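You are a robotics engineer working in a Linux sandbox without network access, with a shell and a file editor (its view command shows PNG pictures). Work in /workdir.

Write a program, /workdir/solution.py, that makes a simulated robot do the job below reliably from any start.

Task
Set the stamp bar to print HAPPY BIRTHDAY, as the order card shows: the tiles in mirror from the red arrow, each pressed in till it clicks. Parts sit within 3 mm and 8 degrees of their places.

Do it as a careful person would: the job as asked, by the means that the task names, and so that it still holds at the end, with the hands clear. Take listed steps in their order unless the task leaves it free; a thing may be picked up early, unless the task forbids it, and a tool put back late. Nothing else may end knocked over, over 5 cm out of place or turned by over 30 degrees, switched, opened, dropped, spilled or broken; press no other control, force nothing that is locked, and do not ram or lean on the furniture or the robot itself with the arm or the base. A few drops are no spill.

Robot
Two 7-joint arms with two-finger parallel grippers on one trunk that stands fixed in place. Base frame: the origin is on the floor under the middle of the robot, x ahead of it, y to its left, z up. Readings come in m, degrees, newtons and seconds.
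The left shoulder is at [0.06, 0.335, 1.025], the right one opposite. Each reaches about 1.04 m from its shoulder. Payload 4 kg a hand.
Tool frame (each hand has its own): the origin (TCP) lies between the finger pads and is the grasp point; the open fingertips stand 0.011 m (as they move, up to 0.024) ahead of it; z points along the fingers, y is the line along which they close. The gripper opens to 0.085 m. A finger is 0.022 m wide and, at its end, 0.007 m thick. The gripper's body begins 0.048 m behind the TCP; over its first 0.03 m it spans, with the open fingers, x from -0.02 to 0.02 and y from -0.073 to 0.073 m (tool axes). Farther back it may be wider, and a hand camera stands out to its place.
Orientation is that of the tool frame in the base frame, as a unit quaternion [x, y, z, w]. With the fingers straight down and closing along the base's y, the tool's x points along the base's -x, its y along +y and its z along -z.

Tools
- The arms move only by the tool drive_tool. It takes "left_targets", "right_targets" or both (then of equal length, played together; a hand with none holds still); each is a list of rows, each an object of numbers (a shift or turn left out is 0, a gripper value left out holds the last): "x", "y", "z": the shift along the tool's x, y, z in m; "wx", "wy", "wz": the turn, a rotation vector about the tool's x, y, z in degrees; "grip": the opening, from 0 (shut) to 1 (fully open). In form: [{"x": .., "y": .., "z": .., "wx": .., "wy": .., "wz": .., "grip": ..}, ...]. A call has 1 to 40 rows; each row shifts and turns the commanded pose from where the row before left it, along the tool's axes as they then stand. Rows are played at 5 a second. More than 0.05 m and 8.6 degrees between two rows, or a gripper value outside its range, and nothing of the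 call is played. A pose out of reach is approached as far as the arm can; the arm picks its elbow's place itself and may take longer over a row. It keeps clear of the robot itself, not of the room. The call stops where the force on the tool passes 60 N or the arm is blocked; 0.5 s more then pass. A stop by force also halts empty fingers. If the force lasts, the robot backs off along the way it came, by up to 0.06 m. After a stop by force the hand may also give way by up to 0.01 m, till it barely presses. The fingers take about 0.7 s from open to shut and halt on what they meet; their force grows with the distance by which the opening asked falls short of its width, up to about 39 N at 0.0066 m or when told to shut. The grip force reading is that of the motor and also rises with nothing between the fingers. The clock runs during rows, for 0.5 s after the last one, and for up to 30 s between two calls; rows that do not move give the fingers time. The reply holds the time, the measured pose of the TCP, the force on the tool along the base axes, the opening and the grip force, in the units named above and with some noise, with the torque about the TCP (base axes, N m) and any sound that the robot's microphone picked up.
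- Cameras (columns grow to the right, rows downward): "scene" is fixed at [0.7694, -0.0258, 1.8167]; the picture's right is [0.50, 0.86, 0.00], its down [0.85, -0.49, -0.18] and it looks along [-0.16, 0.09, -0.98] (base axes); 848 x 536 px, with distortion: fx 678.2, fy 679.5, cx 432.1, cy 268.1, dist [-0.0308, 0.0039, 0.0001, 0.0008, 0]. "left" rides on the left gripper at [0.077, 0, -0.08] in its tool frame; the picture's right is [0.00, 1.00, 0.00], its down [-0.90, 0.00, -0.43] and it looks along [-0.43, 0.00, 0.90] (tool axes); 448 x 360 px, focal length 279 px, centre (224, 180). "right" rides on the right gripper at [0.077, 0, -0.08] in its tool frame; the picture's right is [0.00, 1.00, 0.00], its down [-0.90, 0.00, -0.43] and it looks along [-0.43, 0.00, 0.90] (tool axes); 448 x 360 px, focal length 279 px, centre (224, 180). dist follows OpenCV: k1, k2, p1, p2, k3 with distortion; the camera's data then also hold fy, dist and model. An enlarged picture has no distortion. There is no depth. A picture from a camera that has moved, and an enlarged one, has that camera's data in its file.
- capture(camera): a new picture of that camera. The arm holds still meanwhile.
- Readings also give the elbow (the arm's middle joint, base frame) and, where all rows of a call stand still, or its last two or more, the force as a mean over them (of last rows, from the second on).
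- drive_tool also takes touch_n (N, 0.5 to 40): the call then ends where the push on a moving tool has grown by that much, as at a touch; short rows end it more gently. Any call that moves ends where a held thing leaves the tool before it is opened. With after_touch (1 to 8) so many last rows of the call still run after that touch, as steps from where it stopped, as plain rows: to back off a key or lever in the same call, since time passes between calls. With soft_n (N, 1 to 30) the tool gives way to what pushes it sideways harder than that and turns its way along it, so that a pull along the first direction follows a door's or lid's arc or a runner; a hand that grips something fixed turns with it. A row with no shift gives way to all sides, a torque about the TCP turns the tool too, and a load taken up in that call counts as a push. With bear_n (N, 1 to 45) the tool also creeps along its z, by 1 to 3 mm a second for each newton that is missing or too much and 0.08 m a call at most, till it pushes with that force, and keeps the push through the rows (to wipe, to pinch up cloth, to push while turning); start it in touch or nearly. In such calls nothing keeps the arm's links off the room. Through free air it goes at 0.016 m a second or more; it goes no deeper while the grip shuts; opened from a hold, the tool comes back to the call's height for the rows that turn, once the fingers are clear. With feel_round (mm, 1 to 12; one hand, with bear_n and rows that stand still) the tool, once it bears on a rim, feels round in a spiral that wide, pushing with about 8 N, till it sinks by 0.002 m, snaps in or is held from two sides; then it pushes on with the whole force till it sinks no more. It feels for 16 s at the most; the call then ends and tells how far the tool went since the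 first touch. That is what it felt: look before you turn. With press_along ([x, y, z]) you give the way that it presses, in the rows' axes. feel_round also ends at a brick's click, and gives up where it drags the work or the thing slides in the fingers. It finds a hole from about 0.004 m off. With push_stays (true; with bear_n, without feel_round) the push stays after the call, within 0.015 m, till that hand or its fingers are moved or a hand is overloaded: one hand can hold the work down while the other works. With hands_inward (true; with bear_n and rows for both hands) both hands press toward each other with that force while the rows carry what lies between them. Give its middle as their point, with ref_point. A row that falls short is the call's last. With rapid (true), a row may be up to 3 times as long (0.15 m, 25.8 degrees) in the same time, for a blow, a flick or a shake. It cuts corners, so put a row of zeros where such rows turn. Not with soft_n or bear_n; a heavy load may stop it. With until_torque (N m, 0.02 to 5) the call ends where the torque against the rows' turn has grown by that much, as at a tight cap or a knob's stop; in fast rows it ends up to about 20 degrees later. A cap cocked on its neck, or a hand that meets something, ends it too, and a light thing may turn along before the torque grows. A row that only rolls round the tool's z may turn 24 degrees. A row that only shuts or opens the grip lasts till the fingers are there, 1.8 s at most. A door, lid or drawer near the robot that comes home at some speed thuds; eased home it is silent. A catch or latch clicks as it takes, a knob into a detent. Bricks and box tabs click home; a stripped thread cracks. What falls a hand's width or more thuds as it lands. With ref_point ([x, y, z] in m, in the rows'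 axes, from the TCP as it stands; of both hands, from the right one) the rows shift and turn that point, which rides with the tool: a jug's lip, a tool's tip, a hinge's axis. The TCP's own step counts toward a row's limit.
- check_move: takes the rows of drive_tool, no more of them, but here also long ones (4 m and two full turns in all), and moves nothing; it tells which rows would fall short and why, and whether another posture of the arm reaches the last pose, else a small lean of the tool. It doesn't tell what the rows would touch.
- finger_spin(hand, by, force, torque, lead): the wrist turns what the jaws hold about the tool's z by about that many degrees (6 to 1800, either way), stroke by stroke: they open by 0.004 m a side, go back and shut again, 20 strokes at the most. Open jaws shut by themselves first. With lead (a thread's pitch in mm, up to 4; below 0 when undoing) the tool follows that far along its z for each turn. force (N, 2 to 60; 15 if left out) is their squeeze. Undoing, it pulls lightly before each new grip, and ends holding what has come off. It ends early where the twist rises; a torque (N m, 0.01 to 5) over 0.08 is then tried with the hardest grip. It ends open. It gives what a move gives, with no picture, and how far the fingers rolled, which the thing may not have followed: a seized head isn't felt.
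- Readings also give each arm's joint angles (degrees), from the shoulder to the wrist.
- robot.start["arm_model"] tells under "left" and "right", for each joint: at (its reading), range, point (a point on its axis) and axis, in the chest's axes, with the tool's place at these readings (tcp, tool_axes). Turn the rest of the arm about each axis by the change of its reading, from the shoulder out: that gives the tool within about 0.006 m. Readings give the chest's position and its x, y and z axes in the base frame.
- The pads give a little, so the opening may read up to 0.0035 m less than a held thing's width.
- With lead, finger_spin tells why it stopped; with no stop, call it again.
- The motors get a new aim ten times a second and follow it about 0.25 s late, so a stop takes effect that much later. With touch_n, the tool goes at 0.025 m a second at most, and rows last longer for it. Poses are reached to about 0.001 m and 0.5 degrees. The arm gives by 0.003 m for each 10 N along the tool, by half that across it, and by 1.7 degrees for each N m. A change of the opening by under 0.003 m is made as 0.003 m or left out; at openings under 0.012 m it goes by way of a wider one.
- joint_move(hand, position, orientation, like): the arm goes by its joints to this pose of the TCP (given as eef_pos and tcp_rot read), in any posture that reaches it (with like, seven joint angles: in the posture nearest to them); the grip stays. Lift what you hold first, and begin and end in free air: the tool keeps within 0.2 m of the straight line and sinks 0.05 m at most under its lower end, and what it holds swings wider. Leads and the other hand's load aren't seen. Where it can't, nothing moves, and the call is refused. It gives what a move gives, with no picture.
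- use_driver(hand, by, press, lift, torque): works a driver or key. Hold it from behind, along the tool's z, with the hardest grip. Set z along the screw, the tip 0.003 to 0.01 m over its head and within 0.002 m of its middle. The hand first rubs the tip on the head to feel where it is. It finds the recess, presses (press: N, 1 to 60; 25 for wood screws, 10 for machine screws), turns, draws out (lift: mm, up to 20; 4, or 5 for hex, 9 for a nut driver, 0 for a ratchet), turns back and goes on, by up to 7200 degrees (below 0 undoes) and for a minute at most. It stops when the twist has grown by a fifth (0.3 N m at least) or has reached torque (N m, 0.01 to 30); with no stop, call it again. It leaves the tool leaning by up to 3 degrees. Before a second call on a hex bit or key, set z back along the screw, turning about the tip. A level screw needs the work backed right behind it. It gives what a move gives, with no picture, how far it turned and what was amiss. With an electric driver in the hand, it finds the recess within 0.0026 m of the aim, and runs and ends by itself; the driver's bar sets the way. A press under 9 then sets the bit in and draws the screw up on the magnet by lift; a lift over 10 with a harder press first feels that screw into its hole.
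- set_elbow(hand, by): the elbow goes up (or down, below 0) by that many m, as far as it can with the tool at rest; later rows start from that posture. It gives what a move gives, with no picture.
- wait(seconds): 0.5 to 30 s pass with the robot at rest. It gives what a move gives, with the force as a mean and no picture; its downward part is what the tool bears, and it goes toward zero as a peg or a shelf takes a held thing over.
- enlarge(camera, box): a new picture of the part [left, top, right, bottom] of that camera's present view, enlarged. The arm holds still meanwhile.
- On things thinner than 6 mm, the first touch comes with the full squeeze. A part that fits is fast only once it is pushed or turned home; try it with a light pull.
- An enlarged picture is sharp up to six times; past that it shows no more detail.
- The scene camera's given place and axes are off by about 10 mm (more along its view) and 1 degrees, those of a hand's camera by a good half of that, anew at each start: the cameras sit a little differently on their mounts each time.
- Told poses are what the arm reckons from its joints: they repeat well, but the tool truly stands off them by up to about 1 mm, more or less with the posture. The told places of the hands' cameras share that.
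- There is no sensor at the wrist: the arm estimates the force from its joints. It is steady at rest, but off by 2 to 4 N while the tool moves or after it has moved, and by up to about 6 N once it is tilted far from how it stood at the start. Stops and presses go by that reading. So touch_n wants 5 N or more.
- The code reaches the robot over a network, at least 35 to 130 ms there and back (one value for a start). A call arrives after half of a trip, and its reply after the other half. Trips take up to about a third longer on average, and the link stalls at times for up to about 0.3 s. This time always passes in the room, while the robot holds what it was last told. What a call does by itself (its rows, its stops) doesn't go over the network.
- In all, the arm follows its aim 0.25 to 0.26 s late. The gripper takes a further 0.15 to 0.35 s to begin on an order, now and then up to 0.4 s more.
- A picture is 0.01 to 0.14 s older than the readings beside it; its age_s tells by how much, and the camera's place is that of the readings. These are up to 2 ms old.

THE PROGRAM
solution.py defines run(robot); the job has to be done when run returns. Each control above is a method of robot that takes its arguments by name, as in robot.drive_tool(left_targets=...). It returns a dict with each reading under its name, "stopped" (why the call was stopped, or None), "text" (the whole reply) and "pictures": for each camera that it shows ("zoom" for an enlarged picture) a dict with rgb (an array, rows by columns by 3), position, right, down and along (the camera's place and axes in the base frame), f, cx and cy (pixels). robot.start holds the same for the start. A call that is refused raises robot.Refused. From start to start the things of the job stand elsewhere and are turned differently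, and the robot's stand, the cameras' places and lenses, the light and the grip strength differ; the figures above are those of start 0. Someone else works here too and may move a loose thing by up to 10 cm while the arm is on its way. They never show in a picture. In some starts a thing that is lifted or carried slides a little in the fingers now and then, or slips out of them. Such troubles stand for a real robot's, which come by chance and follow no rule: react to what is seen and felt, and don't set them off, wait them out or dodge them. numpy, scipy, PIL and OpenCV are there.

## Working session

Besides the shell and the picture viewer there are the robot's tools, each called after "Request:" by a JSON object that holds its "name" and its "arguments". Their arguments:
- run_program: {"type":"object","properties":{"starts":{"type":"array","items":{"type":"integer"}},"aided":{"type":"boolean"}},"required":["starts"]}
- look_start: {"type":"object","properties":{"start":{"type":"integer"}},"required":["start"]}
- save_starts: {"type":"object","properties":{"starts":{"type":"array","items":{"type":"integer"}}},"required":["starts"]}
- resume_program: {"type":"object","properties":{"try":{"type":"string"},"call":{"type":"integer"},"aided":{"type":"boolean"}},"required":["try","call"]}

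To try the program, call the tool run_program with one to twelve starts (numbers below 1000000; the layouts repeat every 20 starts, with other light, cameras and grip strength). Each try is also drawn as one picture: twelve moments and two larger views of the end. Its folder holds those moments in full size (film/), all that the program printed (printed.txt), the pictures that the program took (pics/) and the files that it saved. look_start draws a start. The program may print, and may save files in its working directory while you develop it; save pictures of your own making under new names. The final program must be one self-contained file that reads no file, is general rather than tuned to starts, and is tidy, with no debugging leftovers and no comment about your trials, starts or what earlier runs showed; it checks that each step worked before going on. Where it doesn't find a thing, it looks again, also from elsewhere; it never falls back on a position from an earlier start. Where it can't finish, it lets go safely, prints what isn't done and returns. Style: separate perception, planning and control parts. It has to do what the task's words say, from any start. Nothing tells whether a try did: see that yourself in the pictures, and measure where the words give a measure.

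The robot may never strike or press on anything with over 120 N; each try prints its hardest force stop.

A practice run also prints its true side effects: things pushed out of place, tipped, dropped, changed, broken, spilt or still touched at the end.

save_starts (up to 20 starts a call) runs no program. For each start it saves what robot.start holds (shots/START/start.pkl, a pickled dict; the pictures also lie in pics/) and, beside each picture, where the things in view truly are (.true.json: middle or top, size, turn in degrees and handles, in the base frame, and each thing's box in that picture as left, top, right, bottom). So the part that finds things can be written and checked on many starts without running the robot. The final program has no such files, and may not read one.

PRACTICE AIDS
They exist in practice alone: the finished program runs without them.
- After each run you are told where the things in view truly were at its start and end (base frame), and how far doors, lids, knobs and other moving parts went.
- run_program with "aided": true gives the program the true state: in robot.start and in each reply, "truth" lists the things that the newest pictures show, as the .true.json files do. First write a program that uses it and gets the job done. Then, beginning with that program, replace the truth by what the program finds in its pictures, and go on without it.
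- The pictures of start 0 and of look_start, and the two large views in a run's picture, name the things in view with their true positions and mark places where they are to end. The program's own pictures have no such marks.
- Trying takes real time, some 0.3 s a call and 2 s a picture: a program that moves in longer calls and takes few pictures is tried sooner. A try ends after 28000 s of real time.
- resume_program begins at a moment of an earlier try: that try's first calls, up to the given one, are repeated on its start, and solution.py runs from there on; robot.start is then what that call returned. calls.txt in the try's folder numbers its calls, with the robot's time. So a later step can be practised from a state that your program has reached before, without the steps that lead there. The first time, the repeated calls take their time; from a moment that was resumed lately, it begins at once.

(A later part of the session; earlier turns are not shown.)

```bash
cd /workdir; cat src/00_head.py src/10_views.py src/11_bar.py
```

```text
"""Set the stamp bar to print HAPPY BIRTHDAY.

The hand cameras survey the table and are calibrated on the bar's slots. Each
tile is then found, read, gripped by its ends, lined up over its slot by eye and
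pressed home. A tile that lies on its side, or that the hand cannot take straight
to its slot, is first set down on a free spot and taken again.

Poses are 4x4 matrices in the base frame; lengths are in m and angles in degrees.
"""
import contextlib
import copy
import functools
import itertools
from dataclasses import dataclass, field, replace

import cv2
import numpy as np
from scipy import ndimage
from scipy.optimize import least_squares
from scipy.spatial import ConvexHull, cKDTree
from scipy.spatial.transform import Rotation

# =============================================================================
# The parts
# =============================================================================

MM = 0.001
X, Y, Z = np.eye(3)
HEART = "*"
TEXT = "HAPPY" + HEART + "BIRTHDAY"
TABLE_Z = 0.76                                 # nominal; measured from the bar
WORK_AREA = np.array([[0.20, -0.66], [0.93, 0.66]])

# Tile frame: origin in the middle of the face under the letter, z out of that
# face, y toward the letter's top. Boxes are (low corner, high corner).
TILE_BODY = np.array([[-10.0, -13.5, -13.0], [10.0, 13.5, 0.0]]) * MM
TILE_FOOT = np.array([[-7.0, -9.0, -20.0], [7.0, 9.0, -13.0]]) * MM
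TILE_RELIEF = np.array([[-7.4, -10.4, 0.0], [7.4, 10.4, 2.0]]) * MM
TILE_MIDDLE = np.array([0.0, 0.0, -9.0]) * MM
EDGE_RADIUS = 0.7 * MM
STROKE_RADIUS = 1.1 * MM

# Letters as seen on a tile (in mirror): polylines x0, y0, x1, y1, ... in mm.
STEM = [6.25, -9.2, 6.25, 9.2]
GLYPHS = {
    "A": [[-6.25, -9.2, 0, 9.2, 6.25, -9.2], [-4.2, -3.4, 4.2, -3.4]],
    "B": [STEM + [0.3, 9.2, -3.3, 7.8, -4.7, 4.8, -3.3, 1.7, 0.3, 0.4],
          [6.25, 0.4, -0.3, 0.4, -4.3, -1, -5.9, -4.4, -4.3, -7.8, -0.3, -9.2, 6.25, -9.2]],
    "D": [STEM + [1.2, 9.2, -2.3, 8, -5, 4.6, -6, 0, -5, -4.6, -2.3, -8, 1.2, -9.2, 6.25, -9.2]],
    "E": [[-6.25, -9.2] + STEM + [-6.25, 9.2], [6.25, 0, -3.7, 0]],
    "H": [STEM, [-6.25, -9.2, -6.25, 9.2], [-6.25, 0, 6.25, 0]],
    "I": [[0, -9.2, 0, 9.2], [-3.4, 9.2, 3.4, 9.2], [-3.4, -9.2, 3.4, -9.2]],
    "L": [[-6.25, -9.2] + STEM],
    "M": [STEM + [0, -1.8, -6.25, 9.2, -6.25, -9.2]],
    "P": [STEM + [0, 9.2, -3.6, 8.2, -5.7, 5.7, -5.7, 2.6, -3.6, 0.1, 0, -0.9, 6.25, -0.9]],
    "R": [STEM + [0, 9.2, -3.4, 8.2, -5.5, 5.9, -5.5, 3.1, -3.4, 0.8, 0, -0.2, 6.25, -0.2],
          [0, -0.2, -6.25, -9.2]],
    "T": [[0, -9.2, 0, 9.2], [-6.25, 9.2, 6.25, 9.2]],
    "V": [[-6.25, 9.2, 0, -9.2, 6.25, 9.2]],
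    "Y": [[-6.25, 9.2, 0, 0, 6.25, 9.2], [0, 0, 0, -9.2]],
    HEART: [[0, -6.6, -6.1, 1, -6.1, 4.4, -3.4, 6.3, 0, 2.9, 3.4, 6.3, 6.1, 4.4, 6.1, 1, 0, -6.6]],
}
HALF_TURN_ALIKE = "HI"

# Bar frame: origin in the middle of its top, x toward the red arrow, z up. A tile
# that is set right has the same axes.
BAR_BOX = np.array([[-172.5, -23.0, -19.0], [172.5, 23.0, 0.0]]) * MM
SLOT_PITCH = 21.5 * MM
SLOT_X = SLOT_PITCH * ((len(TEXT) - 1) / 2.0 - np.arange(len(TEXT)))
SLOT_MOUTH = np.array([17.4, 21.4]) * MM
ARROW_SPOTS = np.array([[x, y, 0.0] for x in (160.0, 164.0) for y in (-2.0, 2.0)]) * MM
SEATED_Z = 13.0 * MM                           # tile origin over the bar's top, when home

# The hands
HANDS = ("left", "right")
SIDES = (1.0, -1.0)
FULL_OPENING = 0.085
FINGERTIP = 0.0235                             # ahead of the TCP, at a tile's width
LENS_PLACE = np.array([0.077, 0.0, -0.08])     # of a hand's camera, in the tool's frame
PICTURE = np.array([448.0, 360.0])


# =============================================================================
# Geometry
# =============================================================================

def unit(v):
    return v / np.maximum(np.linalg.norm(v, axis=-1, keepdims=True), 1e-12)


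def pose_of(position=(0.0, 0.0, 0.0), axes=np.eye(3)):
    pose = np.eye(4)
    pose[:3, :3] = axes
    pose[:3, 3] = position
    return pose


def rotation(vector):
    """Matrix of a rotation vector in radians."""
    return cv2.Rodrigues(np.asarray(vector, float))[0]


def rotation_vector(axes):
    return Rotation.from_matrix(axes).as_rotvec()


def about(axis, degrees):
    return rotation(np.radians(degrees) * axis)


def inverse(pose):
    return pose_of(-pose[:3, :3].T @ pose[:3, 3], pose[:3, :3].T)


def carry(pose, points):
    """Points given in the frame of a pose, in the frame that the pose is given in."""
    return points @ pose[:3, :3].T + pose[:3, 3]


def shifted(pose, shift):
    return pose_of(pose[:3, 3] + shift, pose[:3, :3])


def nudged(pose, step):
    """The pose after a shift (step[:3]) and a turn (step[3:], radians) along its own axes."""
    return pose @ pose_of(step[:3], rotation(step[3:]))


def angle_between(a, b):
    return np.degrees(np.arccos(np.clip(unit(a) @ unit(b), -1.0, 1.0)))


def gap_between(a, b):
    """Distance and angle from one pose to another."""
    cosine = (np.trace(a[:3, :3].T @ b[:3, :3]) - 1.0) / 2.0
    return np.linalg.norm(a[:3, 3] - b[:3, 3]), np.degrees(np.arccos(np.clip(cosine, -1.0, 1.0)))


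def fingers_down(yaw=0.0, pitch=0.0):
    """Tool axes. At yaw 0 the camera is on the robot's side; pitch turns it to look back."""
    return about(Z, yaw) @ np.diag([-1.0, 1.0, -1.0]) @ about(Y, pitch)


def corners(box):
    return np.array(list(itertools.product(*box.T)))


def grown(box, margin):
    return box + np.array([[-1.0], [1.0]]) * margin


def box_distance(box, points):
    """Signed distance of points to a box."""
    excess = np.maximum(box[0] - points, points - box[1])
    return np.linalg.norm(np.maximum(excess, 0.0), axis=-1) + np.minimum(excess.max(axis=-1), 0.0)


def hidden_by(box, points, eye):
    """Which of the points the box hides from the eye."""
    ray = eye - points
    ray = np.where(np.abs(ray) < 1e-9, 1e-9, ray)
    a, b = (box[0] - points) / ray, (box[1] - points) / ray
    enter, leave = np.minimum(a, b).max(axis=1), np.maximum(a, b).min(axis=1)
    return (enter < leave) & (leave > 0.0) & (enter < 1.0)


# =============================================================================
# Perception: pictures and edge fitting
# =============================================================================

@dataclass
class Camera:
    """What has been learnt about one hand camera."""
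    mount: np.ndarray = field(default_factory=lambda: np.eye(4))    # true pose in the told one
    cast: np.ndarray = field(default_factory=lambda: np.zeros(2))   # log red/green, blue/green of grey

    def learn_cast(self, views):
        colour = np.concatenate([cv2.blur(v.rgb, (5, 5))[:220:4, ::4].reshape(-1, 3) for v in views])
        logs = np.log(colour + 12.0)
        tint = logs[:, [0, 2]] - logs[:, [1]]
        grey = (np.abs(tint) < 0.15).all(axis=1) & (colour.max(axis=1) < 245) & (colour[:, 1] > 90)
        if grey.sum() > 50:
            self.cast = np.median(tint[grey], axis=0)


class View:
    """One undistorted picture and the place it was taken from."""

    def __init__(self, picture, camera):
        axes = np.column_stack([picture["right"], picture["down"], picture["along"]])
        self.told = pose_of(picture["position"], Rotation.from_matrix(axes).as_matrix())
        self.camera = camera
        self.rgb = np.asarray(picture["rgb"])
        self.f = float(picture["f"])
        self.centre = np.array([picture["cx"], picture["cy"]]) - 0.5
        self.size = np.array(self.rgb.shape[1::-1])
        self.blockers = []                     # (pose, box) of things known to be in the way

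    @property
    def pose(self):
        return self.told @ self.camera.mount

    @property
    def eye(self):
        return self.pose[:3, 3]

    def moved(self, shift):
        other = copy.copy(self)
        other.told = shifted(self.told, shift)
        return other

    def hide_tile(self, pose):
        self.blockers += [(pose, grown(box, MM)) for box in (TILE_BODY, TILE_FOOT, TILE_RELIEF)]

    def colour(self):
        return cv2.GaussianBlur(self.rgb.astype(np.float32), (0, 0), 0.9)

    def tints(self, colour):
        """Log red/green and blue/green of colours, free of the camera's cast."""
        logs, unburnt = np.log(colour + 12.0), np.clip((255.0 - colour[..., 1]) / 55.0, 0.0, 1.0)
        return (logs[..., 0] - logs[..., 1] - float(self.camera.cast[0]) * unburnt,
                logs[..., 2] - logs[..., 1] - float(self.camera.cast[1]) * unburnt)

    def pinkness(self, colour):
        """Above 0 for pink and red; 0 or less for grey, wood, blue and green."""
        red, blue = self.tints(colour)
        return np.minimum(np.minimum(red, red + 1.5 * blue), 2.0 * red - 1.2 * blue)

    def pale_pink(self, colour):
        """Whether colours may be a tile's body: in any light, next to wood, or burnt out."""
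        red, blue = self.tints(colour)
        return ((red > 0.015) & (red < 0.5) & (red + blue > 0.0) & (blue < red + 0.1)) | (colour.min(axis=-1) > 225)

    def project(self, points):
        local = carry(inverse(self.pose), points)
        return local[..., :2] / np.maximum(local[..., 2:], 1e-3) * self.f + self.centre

    def shows(self, pixels, border=1.0):
        return ((pixels >= border) & (pixels <= self.size - 1 - border)).all(axis=-1)

    def unblocked(self, points):
        free = np.ones(len(points), bool)
        for pose, box in self.blockers:
            back = inverse(pose)
            free &= ~hidden_by(box, carry(back, points), carry(back, self.eye))
        return free

    def at_height(self, pixels, z):
        """Where the rays through the pixels meet a level plane."""
        flat = (np.asarray(pixels, float) - self.centre) / self.f
        rays = np.concatenate([flat, np.ones(flat.shape[:-1] + (1,))], axis=-1) @ self.pose[:3, :3].T
        return self.eye + rays * ((z - self.eye[2]) / np.minimum(rays[..., 2:], -1e-3))

    def sample(self, pixels):
        grid = np.asarray(pixels, np.float32).reshape(len(pixels), -1, 2)
        values = cv2.remap(self.colour, grid, None, cv2.INTER_LINEAR, borderMode=cv2.BORDER_REPLICATE)
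        return values.reshape(pixels.shape[:-1] + (3,))

    def homography(self, plane):
        """Takes (x, y, 1) on the z = 0 plane of a pose to pixels."""
        local = inverse(self.pose) @ plane
        lens = np.array([[self.f, 0, self.centre[0]], [0, self.f, self.centre[1]], [0, 0, 1]])
        return lens @ local[:3, [0, 1, 3]]

    def flatten(self, image, plane, low, step, shape):
        """The image as it lies on a plane: columns along x, rows along y, from the point low."""
        grid = np.array([[step, 0, low[0]], [0, step, low[1]], [0, 0, 1]])
        return cv2.warpPerspective(image, self.homography(plane) @ grid, tuple(shape),
                                   flags=cv2.INTER_LINEAR | cv2.WARP_INVERSE_MAP)


@functools.cache
def clear_of_fingers():
    """The part of a wide picture that the open fingers leave free."""
    mask = np.ones(PICTURE[::-1].astype(int), np.uint8)
    finger = np.array([[86, 216], [126, 216], [126, 280], [76, 360], [0, 360], [0, 280]])
    for outline in (finger, finger * [-1, 1] + [448, 0]):
        cv2.fillPoly(mask, [outline.astype(np.int32)], 0)
    return mask


DARK_INSIDE, OUTLINE, CREASE = range(3)


@dataclass
class Edges:
    """Points on a thing's visible edges, each with the way out across its edge."""
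    points: np.ndarray
    across: np.ndarray
    kind: np.ndarray

    @classmethod
    def seen_from(cls, eye, points, along, outward, kind):
        across = unit(np.cross(along, eye - points))
        across *= np.where(np.sum(across * outward, axis=1) < 0, -1.0, 1.0)[:, None]
        return cls(points, across, np.broadcast_to(kind, len(points)))

    @classmethod
    def joined(cls, parts):
        return cls(*(np.concatenate(column) for column in zip(*((p.points, p.across, p.kind) for p in parts))))

    def only(self, keep):
        return Edges(self.points[keep], self.across[keep], self.kind[keep])

    def moved(self, pose):
        return Edges(carry(pose, self.points), self.across @ pose[:3, :3].T, self.kind)


@dataclass
class Matches:
    """Edge points of a thing, each with the plane through the camera that it was seen in."""
    view: View
    points: np.ndarray
    planes: np.ndarray
    weights: np.ndarray
    kind: np.ndarray
    rise: np.ndarray            # 1 where the picture gets brighter outward, -1 where darker
    pixel: float = MM           # size of a pixel at the thing
    bleed: float = 0.0          # how far bright parts spread into dark ones

    def misses(self, pose):
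        local = carry(inverse(self.view.pose) @ pose, self.points)
        return np.sum(local * self.planes, axis=1) - self.rise * self.bleed


def match_edges(view, model, pose, reach):
    """Looks across each edge of the model, up to reach either way, for its like in the picture."""
    edges = model(carry(inverse(pose), view.eye))
    world = edges.moved(pose)
    pixels = view.project(world.points)
    keep = view.shows(pixels, 2.0) & view.unblocked(world.points)
    edges, world, pixels = edges.only(keep), world.only(keep), pixels[keep]
    if len(pixels) == 0:
        return Matches(view, edges.points, edges.points, np.zeros(0), edges.kind, np.zeros(0))
    per_mm = view.project(world.points + MM * world.across) - pixels
    scale = np.median(np.linalg.norm(per_mm, axis=1))
    normals = unit(per_mm)
    span = max(reach / MM * scale, 1.6)
    step = max(0.7, span / 12.0)
    count = int(np.ceil(span / step)) + 2
    offsets = np.arange(-count, count + 1) * step
    colour = view.sample(pixels[:, None] + normals[:, None] * offsets[None, :, None])
    level = colour[..., 1].mean(axis=1, keepdims=True) + 25.0
    slope = (colour[:, 2:] - colour[:, :-2]) / (2.0 * min(step, 1.2) * level[..., None])
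    green, less_pink = slope[..., 1], np.maximum(slope[..., 1] - slope[..., 0], 0.0)
    kind = edges.kind[:, None]
    response = np.where(kind == DARK_INSIDE, np.maximum(green, 0.0),
                        np.abs(green) + np.where(kind == OUTLINE, less_pink, 0.0))
    left, middle, right = response[:, :-2], response[:, 1:-1], response[:, 2:]
    nearness = np.exp(-0.5 * (offsets[2:-2] / (0.7 * span)) ** 2)
    merit = np.where((middle > left) & (middle >= right), middle / (middle + 0.05) * nearness, 0.0)
    rows, best = np.arange(len(pixels)), merit.argmax(axis=1)
    a, b, c = left[rows, best], middle[rows, best], right[rows, best]
    offset = offsets[2:-2][best] + 0.5 * step * np.clip((c - a) / np.maximum(2 * b - a - c, 1e-9), -1, 1)
    weights = np.where(merit[rows, best] > 0, b ** 2 / (b ** 2 + 0.02 ** 2), 0.0)
    target = (pixels + normals * offset[:, None] - view.centre) / view.f
    planes = unit(np.column_stack([normals, -np.sum(normals * target, axis=1)]))
    rise = np.tanh(green[rows, best + 1] / 0.1)
    return Matches(view, edges.points, planes, weights, edges.kind, rise, MM / scale)


def fit_pose(views, model, pose, reaches, prior=None, slack=(0.03, 0.03, 0.03, 0.5, 0.5, 0.5)):
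    """Pulls a model's pose onto the edges in the views; returns it with the last matches.

    slack tells how far the pose may plausibly lie from the prior, along and about its axes.
    """
    prior = pose if prior is None else prior
    stiffness = (0.6 * MM / np.asarray(slack)) ** 2
    for reach in reaches:
        found = [match_edges(view, model, pose, reach * MM) for view in views]
        for tolerance in (0.5 * reach * MM, 0.25 * reach * MM):
            back = inverse(pose) @ prior
            normal = np.diag(np.concatenate([stiffness, np.full(len(found), 10.0)]))
            pull = normal @ np.concatenate([back[:3, 3], cv2.Rodrigues(back[:3, :3])[0][:, 0],
                                            [0.4 * m.pixel - m.bleed for m in found]])
            for k, m in enumerate(found):
                planes = m.planes @ (m.view.pose[:3, :3].T @ pose[:3, :3])
                rows = np.hstack([planes, np.cross(m.points, planes), -np.outer(m.rise, np.eye(len(found))[k])])
                misses = m.misses(pose)
                weights = m.weights / (1.0 + (misses / max(tolerance, 1.2 * m.pixel)) ** 2) ** 2
                normal += rows.T @ (rows * weights[:, None])
                pull -= rows.T @ (weights * misses)
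            step = np.linalg.solve(normal, pull)
            pose = nudged(pose, step[:6])
            for m, change in zip(found, step[6:]):
                m.bleed = np.clip(m.bleed + change, -0.5 * m.pixel, 1.5 * m.pixel)
    return pose, found


def support(found, pose, kinds, tolerance=0.45 * MM):
    """Share of the expected edge points of these kinds that the pictures bear out, and their number."""
    hits = np.concatenate([
        (m.weights * np.exp(-(m.misses(pose) / max(tolerance, m.pixel)) ** 4))[np.isin(m.kind, kinds)] for m in found])
    return (hits.mean() if len(hits) else 0.0), len(hits)


def polygon_samples(outline, spacing, inset):
    """Points along an anticlockwise outline in z = 0, with the ways along and out of it."""
    points, along = [], []
    for a, b in zip(outline, np.roll(outline, -1, axis=0)):
        length = np.linalg.norm(b - a)
        for s in np.linspace(inset, length - inset, max(2, round(length / spacing))):
            points.append([*(a + (b - a) * s / length), 0.0])
            along.append([*((b - a) / length), 0.0])
    return np.array(points), np.array(along), np.cross(along, Z)


def rectangle(half):
    return np.array([[1, -1], [1, 1], [-1, 1], [-1, -1]]) * np.asarray(half)


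# =============================================================================
# Perception: the bar, and the cameras' mounts
# =============================================================================

SLOT_EDGES = polygon_samples(rectangle(SLOT_MOUTH / 2), 2.0 * MM, 1.5 * MM)
LEVEL_SLACK = (5 * MM, 5 * MM, 0.2 * MM, 0.002, 0.002, 0.02)      # for a bar that may have slid over the table


def seat_in_bar(slot):
    """Pose in the bar's frame of a tile that is home in that slot."""
    return pose_of([SLOT_X[slot], 0.0, SEATED_Z])


def bar_model(filled=()):
    """Edge model of the bar: the mouths of its empty slots and the letters in the filled ones."""
    points, along, outward = SLOT_EDGES
    empty = [k for k in range(len(TEXT)) if k not in filled]
    mouths = (points[None] + SLOT_X[empty, None, None] * X).reshape(-1, 3)
    along, outward = np.tile(along, (len(empty), 1)), np.tile(outward, (len(empty), 1))

    def model(eye):
        edges = Edges.seen_from(eye, mouths, along, outward, DARK_INSIDE)
        letters = []
        for k in filled:
            seat = seat_in_bar(k)
            local_eye = eye - seat[:3, 3]
            edges = edges.only(~hidden_by(grown(TILE_BODY, 1.5 * MM), edges.points - seat[:3, 3], local_eye))
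            letter = glyph_edges(TEXT[k], local_eye)
            letters.append(letter.only(slice(None, None, 3)).moved(seat))
        return Edges.joined([edges] + letters)

    return model


def comb_template(yaw, step):
    """Zero-mean pattern of the bright bar with its dark slots, turned by yaw."""
    half = np.abs(about(Z, yaw)[:2, :2]) @ (BAR_BOX[1, :2] + 2 * MM)
    x, y = np.meshgrid(*(np.arange(-n, n + 1) * step for n in np.ceil(half / step)))
    local = np.stack([x, y], axis=-1) @ about(Z, yaw)[:2, :2]
    slot = np.clip(np.round((SLOT_X[0] - local[..., 0]) / SLOT_PITCH), 0, len(TEXT) - 1).astype(int)
    off_x, off_y = np.abs(local[..., 0] - SLOT_X[slot]), np.abs(local[..., 1])
    on_bar = (np.abs(local) < BAR_BOX[1, :2] - 3 * MM).all(axis=-1)
    dark = (off_x < SLOT_MOUTH[0] / 2) & (off_y < SLOT_MOUTH[1] / 2)
    bright = on_bar & ~dark
    rib = bright & (off_y < SLOT_MOUTH[1] / 2)
    pattern = bright / bright.sum() + rib / rib.sum() - 2.0 * dark / dark.sum()
    return pattern.astype(np.float32)


def arrow_redness(view, bar):
    """How red the bar is where its arrow should be; 0 if that is out of the picture."""
    spots = carry(bar, ARROW_SPOTS)
    pixels = view.project(spots)
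    if not (view.shows(pixels) & view.unblocked(spots)).all():
        return 0.0
    red, _ = view.tints(view.sample(pixels))
    return float(np.median(red))


def search_bar(view, top_z, yaws, area):
    """The pose, with its middle in the area, at which the empty bar's pattern best fits a wide view."""
    step, pad = 2.0 * MM, 0.18
    low = area[0] - pad
    shape = np.ceil((area[1] - area[0] + 2 * pad) / step).astype(int)
    plane = pose_of([0.0, 0.0, top_z])
    grey = np.log(view.colour.min(axis=2) + 20.0)
    detail = np.clip(grey - cv2.GaussianBlur(grey, (0, 0), 6.0), -0.5, 0.5) * clear_of_fingers()
    flat = view.flatten(detail.astype(np.float32), plane, low, step, shape)
    best, rim = (None, -np.inf), round(pad / step)
    for yaw in yaws:
        response = cv2.filter2D(flat, -1, comb_template(yaw, step), borderType=cv2.BORDER_CONSTANT)
        _, strength, _, cell = cv2.minMaxLoc(response[rim:-rim, rim:-rim])
        if strength > best[1]:
            best = (pose_of([*(area[0] + np.array(cell) * step), top_z], about(Z, yaw)), strength)
    return best[0]


def fit_bar(views, bar, filled=(), reaches=(4, 3, 2, 1.2, 0.8), slack=(0.03, 0.03, 0.01, 0.003, 0.01, 0.2)):
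    """Refines the bar's pose: (pose, matches, share of its edges that were found)."""
    pose, found = fit_pose(views, bar_model(filled), bar, reaches, slack=slack)
    share, count = support(found, pose, [DARK_INSIDE], 0.6 * MM)
    return pose, found, share if count >= 30 else 0.0


def fit_empty_bar(view, rough):
    """Like fit_bar, from a pose that may be whole slots off; None unless an end of the row settles that."""
    rough, _, _ = fit_bar([view], rough)
    fits = [fit_bar([view], rough @ pose_of(k * SLOT_PITCH * X), reaches=(2, 1.2, 0.8)) for k in range(-2, 3)]
    merits = np.array([(share - 0.5) * len(found[0].points) for _, found, share in fits])
    second, first = np.argsort(merits)[-2:]
    return fits[first] if fits[first][2] > 0.85 and merits[first] > merits[second] + 5.0 else None


def find_bar(views, top_z):
    """The empty bar's pose from wide views, or None."""
    best = (None, 0.0)
    for view in views:
        if fit := fit_empty_bar(view, search_bar(view, top_z, np.arange(0.0, 180.0, 3.0), WORK_AREA)):
            pose, found, share = fit
            for turned in (pose, pose @ pose_of(axes=about(Z, 180.0))):
                if arrow_redness(view, turned) > 0.15 and share * len(found[0].points) > best[1]:
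                    best = (turned, share * len(found[0].points))
    return best[0]


def bar_confirmed(view, bar, filled, found):
    """Whether the view shows the arrow or set letters in their places, and not just slots, which are all alike."""
    on_letters = found[0].points[:, 2] > MM
    misses = np.abs(found[0].misses(bar))[on_letters]
    if len(misses) >= 10:
        return np.mean(found[0].weights[on_letters] * (misses < max(0.7 * MM, found[0].pixel))) > 0.6
    return not filled and arrow_redness(view, bar) > 0.15


def bar_from_tiles(wide, close, tiles, filled, top_z):
    """The pose of a partly set bar, from tiles in a close view that may be some of its own; or None."""
    best = (None, 0.7)
    for tile, slot, turn in itertools.product(tiles, filled, (0.0, 180.0)):
        if tile.letter == TEXT[slot] and tile.tilt < 15.0 and (turn == 0.0 or tile.letter in HALF_TURN_ALIKE):
            axes = about(Z, turn + np.degrees(np.arctan2(tile.pose[1, 0], tile.pose[0, 0])))
            seat = pose_of(close.at_height(close.project(tile.pose[:3, 3]), top_z + SEATED_Z), axes)
            pose, _, _ = fit_bar([close], seat @ inverse(seat_in_bar(slot)), filled, slack=LEVEL_SLACK)
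            pose, _, share = fit_bar([wide, close], pose, filled, slack=LEVEL_SLACK)
            best = max(best, (pose, share), key=lambda entry: entry[1])
    return best[0]


def sight_bar(view, bar):
    """The empty bar's matches in one wide view, from a pose that is right to a few centimetres; or None."""
    yaws = np.degrees(np.arctan2(bar[1, 0], bar[0, 0])) + np.arange(-4.0, 5.0, 2.0)
    fit = fit_empty_bar(view, search_bar(view, bar[2, 3], yaws, bar[:2, 3] + [[-0.04], [0.04]]))
    return fit[1][0] if fit else None


def fit_mount(camera, sightings, bar, top=None):
    """Sets a camera's mount so that its sightings of the bar agree; returns the bar's pose.

    top is a point of the bar's top that the hand has touched, if there is one.
    """
    spread = np.array([6 * MM] * 3 + [np.radians(0.7)] * 3)
    trust = [np.sqrt(m.weights / max(m.weights.sum(), 150.0)) / (0.001 * np.linalg.norm(m.view.eye - bar[:3, 3]))
             for m in sightings]

    def misses(x):
        camera.mount = nudged(np.eye(4), x[6:] * spread)
        pose = nudged(bar, x[:6] * spread)
        height = (pose[2, 3] - TABLE_Z + BAR_BOX[0, 2]) / (6 * MM)
        if top is not None:
            height = carry(inverse(pose), top)[2] / (0.2 * MM)
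        plausible = [*x[6:], *(pose[:2, 2] / np.radians(1.0)), height]
        return np.concatenate([m.misses(pose) * t for m, t in zip(sightings, trust)] + [plausible, 0.1 * x[:6]])

    x = np.zeros(12)
    for _ in range(2):
        x = least_squares(misses, x, max_nfev=8).x
        misses(x)
        pose = nudged(bar, x[:6] * spread)
        trust = [t / np.sqrt(1.0 + (m.misses(pose) / (1.5 * MM)) ** 2) for m, t in zip(sightings, trust)]
    return pose


def agreeing(camera, sightings, bar):
    """The sightings, without those that the others do not bear out."""
    def discord(some):
        pose = fit_mount(camera, some, bar)
        return max(np.abs(m.misses(pose)).mean() for m in some)

    while len(sightings) > 3 and discord(sightings) > 1.3 * MM:
        sightings = min(itertools.combinations(sightings, len(sightings) - 1), key=discord)
    return list(sightings)
```

```bash
cd /workdir; cat src/12_tiles.py
```

```text
# =============================================================================
# Perception: tiles
# =============================================================================

GLYPH_STEP, GLYPH_HALF = 0.1 * MM, 16.0 * MM
GLARE = 0.08 * MM                              # a tile looks this much larger all round


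@functools.cache
def glyph_field(letter):
    """Distance from the letter's strokes (below 0 within them) on a grid over the tile's face."""
    ticks = np.arange(-GLYPH_HALF, GLYPH_HALF + GLYPH_STEP / 2, GLYPH_STEP)
    grid = np.stack(np.meshgrid(ticks, ticks), axis=-1)
    distance = np.full(grid.shape[:2], np.inf)
    for line in GLYPHS[letter]:
        nodes = np.reshape(line, (-1, 2)) * MM
        for a, b in zip(nodes, nodes[1:]):
            share = np.clip((grid - a) @ (b - a) / ((b - a) @ (b - a)), 0.0, 1.0)
            distance = np.minimum(distance, np.linalg.norm(grid - a - share[..., None] * (b - a), axis=-1))
    return (distance - STROKE_RADIUS).astype(np.float32)


def glyph_distance(letter, points):
    field_ = glyph_field(letter)
    index = np.clip(np.round((points[..., :2] + GLYPH_HALF) / GLYPH_STEP).astype(int), 0, len(field_) - 1)
    return field_[index[..., 1], index[..., 0]]


def relief_clearance(letter, points, eye):
    """How far the rays from the eye through the points pass from the raised letter."""
    ray = eye - points
    ray = ray / np.where(np.abs(ray[:, 2:]) < 1e-4, 1e-4, ray[:, 2:])
    heights = np.linspace(0.0, TILE_RELIEF[1, 2], 4)
    return glyph_distance(letter, points[:, None] + ray[:, None] * (heights - points[:, 2:])[..., None]).min(axis=1)


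@functools.cache
def glyph_outline(letter):
    """Points on the sides of the letter's strokes, with the ways along and out of them."""
    points, along = [], []
    for line in GLYPHS[letter]:
        nodes = np.reshape(line, (-1, 2)) * MM
        for a, b in zip(nodes, nodes[1:]):
            way = np.append(unit(b - a), 0.0)
            count = max(2, round(np.linalg.norm(b - a) / MM))
            for share, side in itertools.product((np.arange(count) + 0.5) / count, (-1, 1)):
                points.append(np.append(a + share * (b - a), 0.0))
                along.append(side * way)
            points += [np.append(a, 0.0), np.append(b, 0.0)]
            along += [np.cross(way, Z), np.cross(Z, way)]
    outward = np.cross(along, Z)
    points = np.array(points) + STROKE_RADIUS * outward
    keep = glyph_distance(letter, points + 0.8 * MM * outward) > 0.68 * MM
    return points[keep], np.array(along)[keep], outward[keep]


def glyph_edges(letter, eye):
    """Where the raised letter stands out against the tile's face."""
    points, along, outward = glyph_outline(letter)
    wall_seen = np.sum((eye - points) * outward, axis=1) > 0
    points = points + np.where(wall_seen, 0.0, TILE_RELIEF[1, 2])[:, None] * Z
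    beside = points + 0.7 * MM * outward
    behind = beside - (eye - beside) * (beside[:, 2:] / max(eye[2], 1e-4))
    keep = (relief_clearance(letter, beside, eye) > 0.3 * MM) & (unit(eye)[2] > 0.3)
    keep &= (np.abs(behind[:, :2]) < TILE_BODY[1, :2]).all(axis=1)
    return Edges.seen_from(eye, points, along, outward, DARK_INSIDE).only(keep)


def box_edge_samples(box, spacing):
    """Points on the axes of a box's rounded edges, with the way along and the two faces that meet there."""
    core, axes, rows = grown(box, -EDGE_RADIUS), np.eye(3), []
    for i, a, b in itertools.product(range(3), (0, 1), (0, 1)):
        j, k = (i + 1) % 3, (i + 2) % 3
        count = max(3, round((core[1, i] - core[0, i]) / spacing))
        for s in np.linspace(core[0, i] + 0.8 * MM, core[1, i] - 0.8 * MM, count):
            point = s * axes[i] + core[a, j] * axes[j] + core[b, k] * axes[k]
            rows.append([point, axes[i], (2 * a - 1) * axes[j], (2 * b - 1) * axes[k]])
    return np.array(rows)


@functools.cache
def block_samples(spacing):
    foot = box_edge_samples(TILE_FOOT, spacing)
    foot = foot[np.maximum(foot[:, 2, 2], foot[:, 3, 2]) < 0.5]
    return box_edge_samples(TILE_BODY, spacing), foot


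def block_edges(eye, spacing=1.2 * MM):
    """The visible edges of a tile's body and foot."""
    parts = []
    for samples, other in zip(block_samples(spacing), (TILE_FOOT, TILE_BODY)):
        points, along, first, second = samples.transpose(1, 0, 2)
        sight = unit(eye - points)
        facing = np.stack([np.sum(sight * first, axis=1), np.sum(sight * second, axis=1)])
        kind = np.where(facing.min(axis=0) > 0, CREASE, OUTLINE)
        edges = Edges.seen_from(eye, points, along, first + second, kind)
        way_out = np.where(kind[:, None] == CREASE, unit(first + second), edges.across)
        edges.points = points + (EDGE_RADIUS + GLARE) * way_out
        keep = (facing.max(axis=0) > 0) & ((kind == OUTLINE) | (facing.min(axis=0) > 0.12))
        keep &= ~hidden_by(other, edges.points, eye)
        parts.append(edges.only(keep))
    return Edges.joined(parts)


def tile_model(letter):
    """Edge model of a tile; with no letter, of its body and foot alone."""
    def model(eye):
        block = block_edges(eye)
        if letter is None or unit(eye)[2] < 0.3:
            return block.only(~hidden_by(TILE_RELIEF, block.points, eye))
        block = block.only((relief_clearance(letter, block.points, eye) > 0.5 * MM) | (block.points[:, 2] < -2 * MM))
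        return Edges.joined([block, glyph_edges(letter, eye)])
    return model


@functools.cache
def face_samples():
    """Points on the tile's faces, away from their edges, with the faces' normals."""
    points, normals = [], []
    for box, i, side in itertools.product((TILE_BODY, TILE_FOOT), range(3), (0, 1)):
        ticks = [np.linspace(lo + 1.5 * MM, hi - 1.5 * MM, round((hi - lo) / (2.5 * MM))) for lo, hi in box.T]
        ticks[i] = [box[side, i]]
        face = list(itertools.product(*ticks))
        points += face
        normals += [(2 * side - 1) * np.eye(3)[i]] * len(face)
    points, normals = np.array(points), np.array(normals)
    outside = np.minimum(*(box_distance(b, points + 0.5 * MM * normals) for b in (TILE_BODY, TILE_FOOT))) > 0
    return points[outside], normals[outside]


def colours_at(view, pose, points):
    """The colours at those of a thing's points that the view shows, and which they are."""
    world = carry(pose, points)
    pixels = view.project(world)
    shown = view.shows(pixels) & view.unblocked(world)
    return (view.sample(pixels[shown]) if shown.any() else np.zeros((0, 3))), shown


def pink_share(views, pose):
    """Share of the tile's bare faces that look pale pink (or are burnt out white)."""
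    points, normals = face_samples()
    votes = []
    for view in views:
        eye = carry(inverse(pose), view.eye)
        seen = np.sum(unit(eye - points) * normals, axis=1) > 0.2
        for box in (TILE_BODY, TILE_FOOT, grown(TILE_RELIEF, 0.5 * MM)):
            seen &= ~hidden_by(box, points + 0.1 * MM * normals, eye)
        colour, _ = colours_at(view, pose, points[seen])
        votes.append(view.pale_pink(colour))
    votes = np.concatenate(votes)
    return votes.mean() if len(votes) else 0.0


def relief_redness(views, pose):
    """How much redder than the body the raised letter is; None if no view shows it."""
    grid = np.array(list(itertools.product(np.linspace(-6.5, 6.5, 9), np.linspace(-9.5, 9.5, 11), [1.2]))) * MM
    values = []
    for view in views:
        seen = ~hidden_by(grown(TILE_BODY, 0.5 * MM), grid, carry(inverse(pose), view.eye))
        colour, _ = colours_at(view, pose, grid[seen])
        if len(colour) > 40:
            values.append(np.percentile(view.pinkness(colour), 85))
    return max(values) if values else None


def read_letter(views, pose):
    """The letter on a tile at this pose: (letter, pose turned to suit it, likeness, lead over the next)."""
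    grid = np.array(list(itertools.product(np.linspace(-8.8, 8.8, 30), np.linspace(-12, 12, 40), [0.0]))) * MM
    half_turn = np.array([-1.0, -1.0, 1.0])
    likeness, weight = {}, 0.0
    for view in views:
        eye = carry(inverse(pose), view.eye)
        colour, shown = colours_at(view, pose, grid)
        if unit(eye)[2] < 0.4 or shown.mean() < 0.8:
            continue
        redness = view.tints(colour)[0]
        redness = np.minimum(redness, np.percentile(redness, 85))
        weight += unit(eye)[2] ** 2
        for letter, turned in itertools.product(GLYPHS, (False, True)):
            if not (turned and letter in HALF_TURN_ALIKE):
                flip = half_turn if turned else 1.0
                ink = np.clip(0.5 - relief_clearance(letter, grid[shown] * flip, eye * flip) / MM, 0.0, 1.0)
                score = unit(ink - ink.mean()) @ unit(redness - redness.mean())
                likeness[letter, turned] = likeness.get((letter, turned), 0.0) + score * unit(eye)[2] ** 2
    if not likeness:
        return None, pose, 0.0, 0.0
    first, second = sorted(likeness, key=likeness.get, reverse=True)[:2]
    pose = pose @ pose_of(axes=about(Z, 180.0 * first[1]))
    return first[0], pose, likeness[first] / weight, (likeness[first] - likeness[second]) / weight


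@dataclass(eq=False)
class Tile:
    pose: np.ndarray
    letter: str = None          # None while its face has not been read
    quality: float = 0.0
    checked: bool = False       # seen from two places, close up

    @property
    def middle(self):
        return carry(self.pose, TILE_MIDDLE)

    @property
    def tilt(self):
        return angle_between(self.pose[:3, 2], Z)

    @property
    def lowest(self):
        return lowest_point(self.pose)

    @property
    def sure(self):
        return self.checked or self.quality > 0.9

    def touches(self, points):
        """Which of the points may lie on this tile."""
        local = carry(inverse(self.pose), points)
        return np.minimum(box_distance(TILE_BODY, local), box_distance(TILE_FOOT, local)) < 14 * MM


TILE_CORNERS = np.vstack([corners(box) for box in (TILE_BODY, TILE_FOOT, TILE_RELIEF)])


def lowest_point(pose):
    return carry(pose, TILE_CORNERS)[:, 2].min()


def settle_tile(views, pose, letter, reaches=(2.5, 1.6, 1.0, 0.7), **limits):
    """Fits a tile from a rough pose, reads it and rates the fit; None if it is no tile."""
    pose, found = fit_pose(views, tile_model(letter), pose, reaches, **limits)
    if pink_share(views, pose) < 0.6:
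        return None
    read, turned, likeness, lead = read_letter(views, pose)
    if read is not None and likeness > 0.5 and (read != letter or gap_between(turned, pose)[1] > 90):
        letter = read
        pose, found = fit_pose(views, tile_model(letter), turned, (1.6, 1.0, 0.7))
        read, turned, likeness, lead = read_letter(views, pose)
    outline, count = support(found, pose, [OUTLINE])
    crease, _ = support(found, pose, [CREASE], 0.6 * MM)
    pink = pink_share(views, pose)
    if read is not None:
        strokes, _ = support(found, pose, [DARK_INSIDE])
        good = (read == letter and gap_between(turned, pose)[1] < 90 and likeness > 0.8 and lead > 0.02
                and strokes > 0.55 and outline > 0.25 and pink > 0.75)
        return Tile(pose, letter, 0.2 + (likeness + strokes + outline + 0.3 * crease) / 3.3) if good else None
    redness = relief_redness(views, pose)
    quality = (2.0 * outline + 0.5 * crease + pink) / 3.5
    good = count > 45 and quality > 0.72 and pink > 0.88 and (redness is None or redness > 0.25)
    return Tile(pose, letter, quality) if good else None


def spread_of(points):
    """Middle of a plane point set, and the matrix that stretches a round set to its shape."""
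    values, vectors = np.linalg.eigh(np.cov(points.T))
    return points.mean(axis=0), vectors @ np.diag(np.sqrt(np.maximum(values, 1e-12))) @ vectors.T


def signature(points):
    """Rings-by-sectors histogram of a point set that has been made round."""
    radius, angle = np.linalg.norm(points, axis=1), np.arctan2(points[:, 1], points[:, 0])
    counts = np.histogram2d(radius, angle, (10, 72), ((0.0, 3.0), (-np.pi, np.pi)))[0]
    counts = ndimage.gaussian_filter(counts, (0.6, 1.8), mode=("constant", "wrap"))
    counts = counts / np.sqrt(np.arange(10) + 1.0)[:, None]
    counts -= 0.7 * counts.mean(axis=1, keepdims=True)
    return counts / np.linalg.norm(counts)


@functools.cache
def glyph_signature(letter):
    rows, columns = np.nonzero(glyph_field(letter)[::2, ::2] < 0.3 * MM)
    points = np.column_stack([columns, rows]) * 2 * GLYPH_STEP - GLYPH_HALF
    middle, shape = spread_of(points)
    return middle, shape, np.fft.rfft(signature((points - middle) @ np.linalg.inv(shape)))


def letter_guesses(view, pixels, z):
    """Rough (letter, pose) pairs for a red blob that may be a letter at about height z."""
    spot = view.at_height(pixels.mean(axis=0), z)
    sight = unit(view.eye - spot)
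    facing = rotation(unit(np.cross(Z, sight)) * np.radians(angle_between(Z, sight)))
    rays = view.at_height(pixels, z) - view.eye
    points = ((rays * ((spot - view.eye) @ sight / (rays @ sight))[:, None] + view.eye - spot) @ facing)[:, :2]
    middle, shape = spread_of(points)
    seen = np.fft.rfft(signature((points - middle) @ np.linalg.inv(shape)))
    ranked = []
    for letter in GLYPHS:
        _, own_shape, own = glyph_signature(letter)
        likeness = np.fft.irfft(seen * np.conj(own)).sum(axis=0)
        for sector in np.nonzero((likeness >= np.roll(likeness, 1)) & (likeness > np.roll(likeness, -1)))[0]:
            warp = shape @ about(Z, 5.0 * sector)[:2, :2] @ np.linalg.inv(own_shape)
            large, small = np.linalg.svd(warp)[1]
            if likeness[sector] > 0.6 and 0.85 < large < 1.25 and small > 0.4:
                ranked.append((likeness[sector], letter, warp))
    for _, letter, warp in sorted(ranked, key=lambda entry: -entry[0])[:2]:
        u, (large, small), vt = np.linalg.svd(warp)
        lean = np.sqrt(1.0 - (small / large) ** 2) * vt[1]
        columns = [np.vstack([warp / large, sign * lean]) for sign in (1.0, -1.0)]
        options = [facing @ np.column_stack([c[:, 0], c[:, 1], np.cross(c[:, 0], c[:, 1])]) for c in columns]
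        options.sort(key=lambda axes: -axes[2, 2])
        level = about(Z, np.degrees(np.arctan2(*(options[0][1::-1, 0] + options[0][:2, 1] * [-1, 1]))))
        for axes in [level] * bool(options[0][2, 2] > 0.8) + options:
            yield letter, pose_of(spot - axes @ np.append(glyph_signature(letter)[0], MM), axes)


def tiles_by_letter(view, z):
    """Tiles whose letter shows in the view; z is roughly the height of the letters."""
    pink = view.pinkness(view.colour).astype(np.float32)
    tiles, tried = [], []
    for level in (0.3, 0.2, 0.45):
        count, labels, stats, middles = cv2.connectedComponentsWithStats((pink > level).astype(np.uint8))
        for k in range(1, count):
            spot = view.at_height(middles[k], z)
            per_mm = view.f * MM / np.linalg.norm(spot - view.eye)
            area = stats[k, cv2.CC_STAT_AREA] / per_mm ** 2
            whole = view.shows(np.array([stats[k, :2], stats[k, :2] + stats[k, 2:4] - 1])).all()
            known = any(np.linalg.norm(view.project(t.pose[:3, 3]) - middles[k]) < 10 * per_mm for t in tiles)
            again = any(np.linalg.norm(spot - s) < 0.6 * MM and 0.7 < area / a < 1.4 for s, a in tried)
            if known or again or not whole or not 30 < area < 300 or stats[k, 2:4].max() > 32 * per_mm:
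                continue
            tried.append((spot, area))
            pixels = np.argwhere(labels == k)[:, ::-1]
            best = None
            for letter, pose in letter_guesses(view, pixels, z):
                tile = settle_tile([view], pose, letter)
                if tile and tile.letter and (best is None or tile.quality > best.quality):
                    best = tile
                if best and best.quality > 1.08:
                    break
            tiles += [best] if best else []
    return tiles


@functools.cache
def resting_axes():
    """A spread of the ways a tile can lie, leaving out those that differ by a half turn of the letter."""
    ways = [about(Z, yaw) @ about(X, flip) for flip in (0, 180) for yaw in range(0, 180, 12)]
    for lean in [about(Y, 90), about(X, 90), about(X, 55), about(Y, 62), about(X, 25), about(Y, 28)]:
        ways += [about(Z, yaw) @ lean for yaw in range(0, 360, 12)]
    return ways


def tiles_by_shape(view, table_z, known):
    """Tiles that show no letter, found by the edges of their body and foot."""
    spot = view.at_height(view.size / 2.0, table_z + 0.011)
    per_mm = view.f * MM / np.linalg.norm(spot - view.eye)
    shrink = min(1.0, 1.0 / per_mm)
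    small = cv2.resize(view.colour, None, fx=shrink, fy=shrink, interpolation=cv2.INTER_AREA)
    pink = view.pinkness(small)
    pale = view.pale_pink(small).astype(np.float32)
    tinted = ((pink > 0.04) & (small[..., 1] > 25)).astype(np.float32)
    for tile in known:
        hull = cv2.convexHull(np.round(view.project(carry(tile.pose, TILE_CORNERS)) * shrink).astype(np.int32))
        for mask in (pale, tinted):
            cv2.fillConvexPoly(mask, hull, 0.0)
    room = (cv2.blur(pale, (13, 13)) > 0.6) & (cv2.blur(tinted, (31, 31)) > 0.02)
    if not room.any():
        return []
    channels = np.dstack([np.log(small[..., 1] + 25.0), 2.0 * np.clip(pink, 0.0, 0.15)]).astype(np.float32)
    dx, dy = cv2.Sobel(channels, -1, 1, 0) / 8.0, cv2.Sobel(channels, -1, 0, 1) / 8.0
    strongest = (dx ** 2 + dy ** 2).argmax(axis=2)[..., None]
    dx, dy = np.take_along_axis(dx, strongest, 2)[..., 0], np.take_along_axis(dy, strongest, 2)[..., 0]
    size, way, pad = np.hypot(dx, dy), np.arctan2(dy, dx), 40
    layers = []
    for k in range(12):
        layer = (size / (size + 0.03) * np.cos(way - np.pi * k / 12) ** 12).astype(np.float32)
        layers.append(np.pad(0.5 * (layer + cv2.dilate(layer, np.ones((3, 3)))), pad))
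    height, width = room.shape
    ranked = []
    for axes in resting_axes():
        pose = pose_of(spot - axes @ TILE_MIDDLE, axes)
        edges = block_edges(carry(inverse(pose), view.eye), 4.0 * MM).moved(pose)
        edges = edges.only(edges.kind == OUTLINE)
        pixels = view.project(edges.points)
        normals = view.project(edges.points + MM * edges.across) - pixels
        bins = np.round(np.arctan2(normals[:, 1], normals[:, 0]) * 12 / np.pi).astype(int) % 12
        offsets = np.clip(np.round((pixels - view.project(spot)) * shrink).astype(int), -pad, pad) + pad
        total = sum(layers[k][v:v + height, u:u + width] for k, (u, v) in zip(bins, offsets)) * room
        _, score, _, place = cv2.minMaxLoc(total)
        ranked.append((score / (len(bins) + 4.0), axes, (np.array(place) + 0.5) / shrink - 0.5))
    tiles = []
    for score, axes, pixel in sorted(ranked, key=lambda entry: -entry[0])[:8]:
        if score > 0.3:
            pose = pose_of(view.at_height(pixel, spot[2]) - axes @ TILE_MIDDLE, axes)
            tiles.append(settle_tile([view], pose, None, (3.0, 2.2, 1.5, 1.0, 0.7)))
    return [tile for tile in tiles if tile]


def distinct(tiles):
    """The best of each group of sightings that are of one tile."""
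    kept = []
    for tile in sorted(tiles, key=lambda t: -t.quality):
        if all(np.linalg.norm(tile.middle - other.middle) > 0.015 for other in kept):
            kept.append(tile)
    return kept


def tiles_in(view, table_z):
    """The tiles in an enlarged view. The card's printed letters are left out: they lie too low."""
    def standing(tiles):
        return [t for t in tiles if -0.006 < t.lowest - table_z < 0.045]

    tiles = standing(tiles_by_letter(view, table_z + 0.021))
    return distinct(tiles + standing(tiles_by_shape(view, table_z, tiles)))


def triangulated(views, guesses, table_z):
    """The tiles that two views agree on, from guesses at them. The first view's place may be slightly off."""
    tiles = []
    for guess in guesses:
        model = tile_model(guess.letter)
        pose, _ = fit_pose(views, model, guess.pose, (4.0, 2.5, 1.6))
        first, last = (fit_pose([v], model, pose, (1.6, 1.0), slack=(0.2 * MM,) * 3 + (0.003,) * 3)[0] for v in views)
        disagreement = np.clip(last[:3, 3] - first[:3, 3], -1.5 * MM, 1.5 * MM)
        tile = settle_tile([views[0].moved(disagreement), views[1]], last, guess.letter, (1.6, 1.0, 0.7))
        if tile and tile.lowest > table_z - 0.005:
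            tile.checked = True
            tiles.append(tile)
    return distinct(tiles)


def height_in_slot(view, seat, letter):
    """How far a tile stands over its seat; None if the view does not show that letter there."""
    pose, found = fit_pose([view], tile_model(letter), seat, (2.5, 1.6, 1.0, 0.7),
                           slack=(0.03 * MM, 0.03 * MM, 0.01, 0.003, 0.003, 0.02))
    share, count = support(found, pose, [DARK_INSIDE], 0.6 * MM)
    return carry(inverse(seat), pose[:3, 3])[2] if share > 0.6 and count > 20 else None


def centred(tool):
    """A tool's pose in a tile's frame, once the shut pads have squared the tile and drawn it to their middle."""
    closing = np.round(tool[:3, 1])
    return pose_of(tool[:3, 3] * (1.0 - np.abs(closing)), rotation(np.cross(tool[:3, 1], closing)) @ tool[:3, :3])


def grasp_seen(view, tool, expected, letter):
    """The tool's pose in the frame of the tile that it holds, or None if the view shows no such tile.

    One view tells little of distance, so the tile is taken to sit as expected unless it has clearly slid.
    """
    def fitted(shift_x, shift_z, turn, play, twist):
        pivot = pose_of(0.8 * FINGERTIP * Z)
        slide = pivot @ pose_of([shift_x * MM, 0.0, shift_z * MM], about(Y, turn)) @ inverse(pivot)
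        slack = np.abs(expected[:3, :3]) @ [[play, 0.002], [0.2 * MM, twist], [play, 0.002]]
        pose, found = fit_pose([view], tile_model(letter), tool @ slide @ inverse(expected), (3.0, 2.0, 1.2, 0.8, 0.8),
                               slack=slack.T.ravel())
        share, count = support(found, pose, [OUTLINE, CREASE, DARK_INSIDE])
        return inverse(pose) @ tool, share * (count > 40 and pink_share([view], pose) > 0.7)

    view.blockers = []
    seen, share = fitted(0, 0, 0, 0.25 * MM, 0.008)
    if share < 0.68 or gap_between(inverse(seen), inverse(expected))[0] > 1.2 * MM:
        slides = [(0, 0, 0), (0, 4, 0), (0, -4, 0), (3, 2, 0), (-3, -2, 0), (0, 8, 0),
                  *itertools.product((0,), (0, 4), (12, -12, 25, -25, 40, -40))]
        other, rival = max((fitted(*slide, 1.5 * MM, 0.1) for slide in slides), key=lambda entry: entry[1])
        seen, share = (other, rival) if rival > share + 0.06 else (seen, share)
    return seen if share > 0.5 else None


def pink_spots(view, table_z):
    """Places on the table that look pink in a wide view and are worth a closer look."""
    colour = cv2.GaussianBlur(view.colour, (0, 0), 1.0)
    pink = view.pinkness(colour)
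    red, blue = view.tints(colour)
    cloth = cv2.morphologyEx(((pink > 0.2) & (blue > 0.2)).astype(np.uint8), cv2.MORPH_OPEN, np.ones((9, 9)))
    wood = ((blue < -0.12) & (red > 0.05) & (pink < 0.0) & (colour[..., 1] > 50)).astype(np.uint8)
    other = cv2.dilate(cloth | cv2.morphologyEx(wood, cv2.MORPH_OPEN, np.ones((2, 2))), np.ones((9, 9)))
    grey = np.log(colour[..., 1] + 20.0)
    edged = cv2.morphologyEx(grey, cv2.MORPH_GRADIENT, np.ones((15, 15))) > 0.35
    strength = (pink * (colour[..., 1] + 8.0) * (1 - other) * edged * clear_of_fingers()).astype(np.float32)
    pixels = np.argwhere((strength >= cv2.dilate(strength, np.ones((9, 9)))) & (strength > 6.5))[:, ::-1]
    spots = view.at_height(pixels[view.shows(pixels, 12.0)], table_z + 0.018)
    within = ((spots[:, :2] > WORK_AREA[0]) & (spots[:, :2] < WORK_AREA[1])).all(axis=1)
    return spots[within & (np.linalg.norm(spots - view.eye, axis=1) < 0.62)]
```

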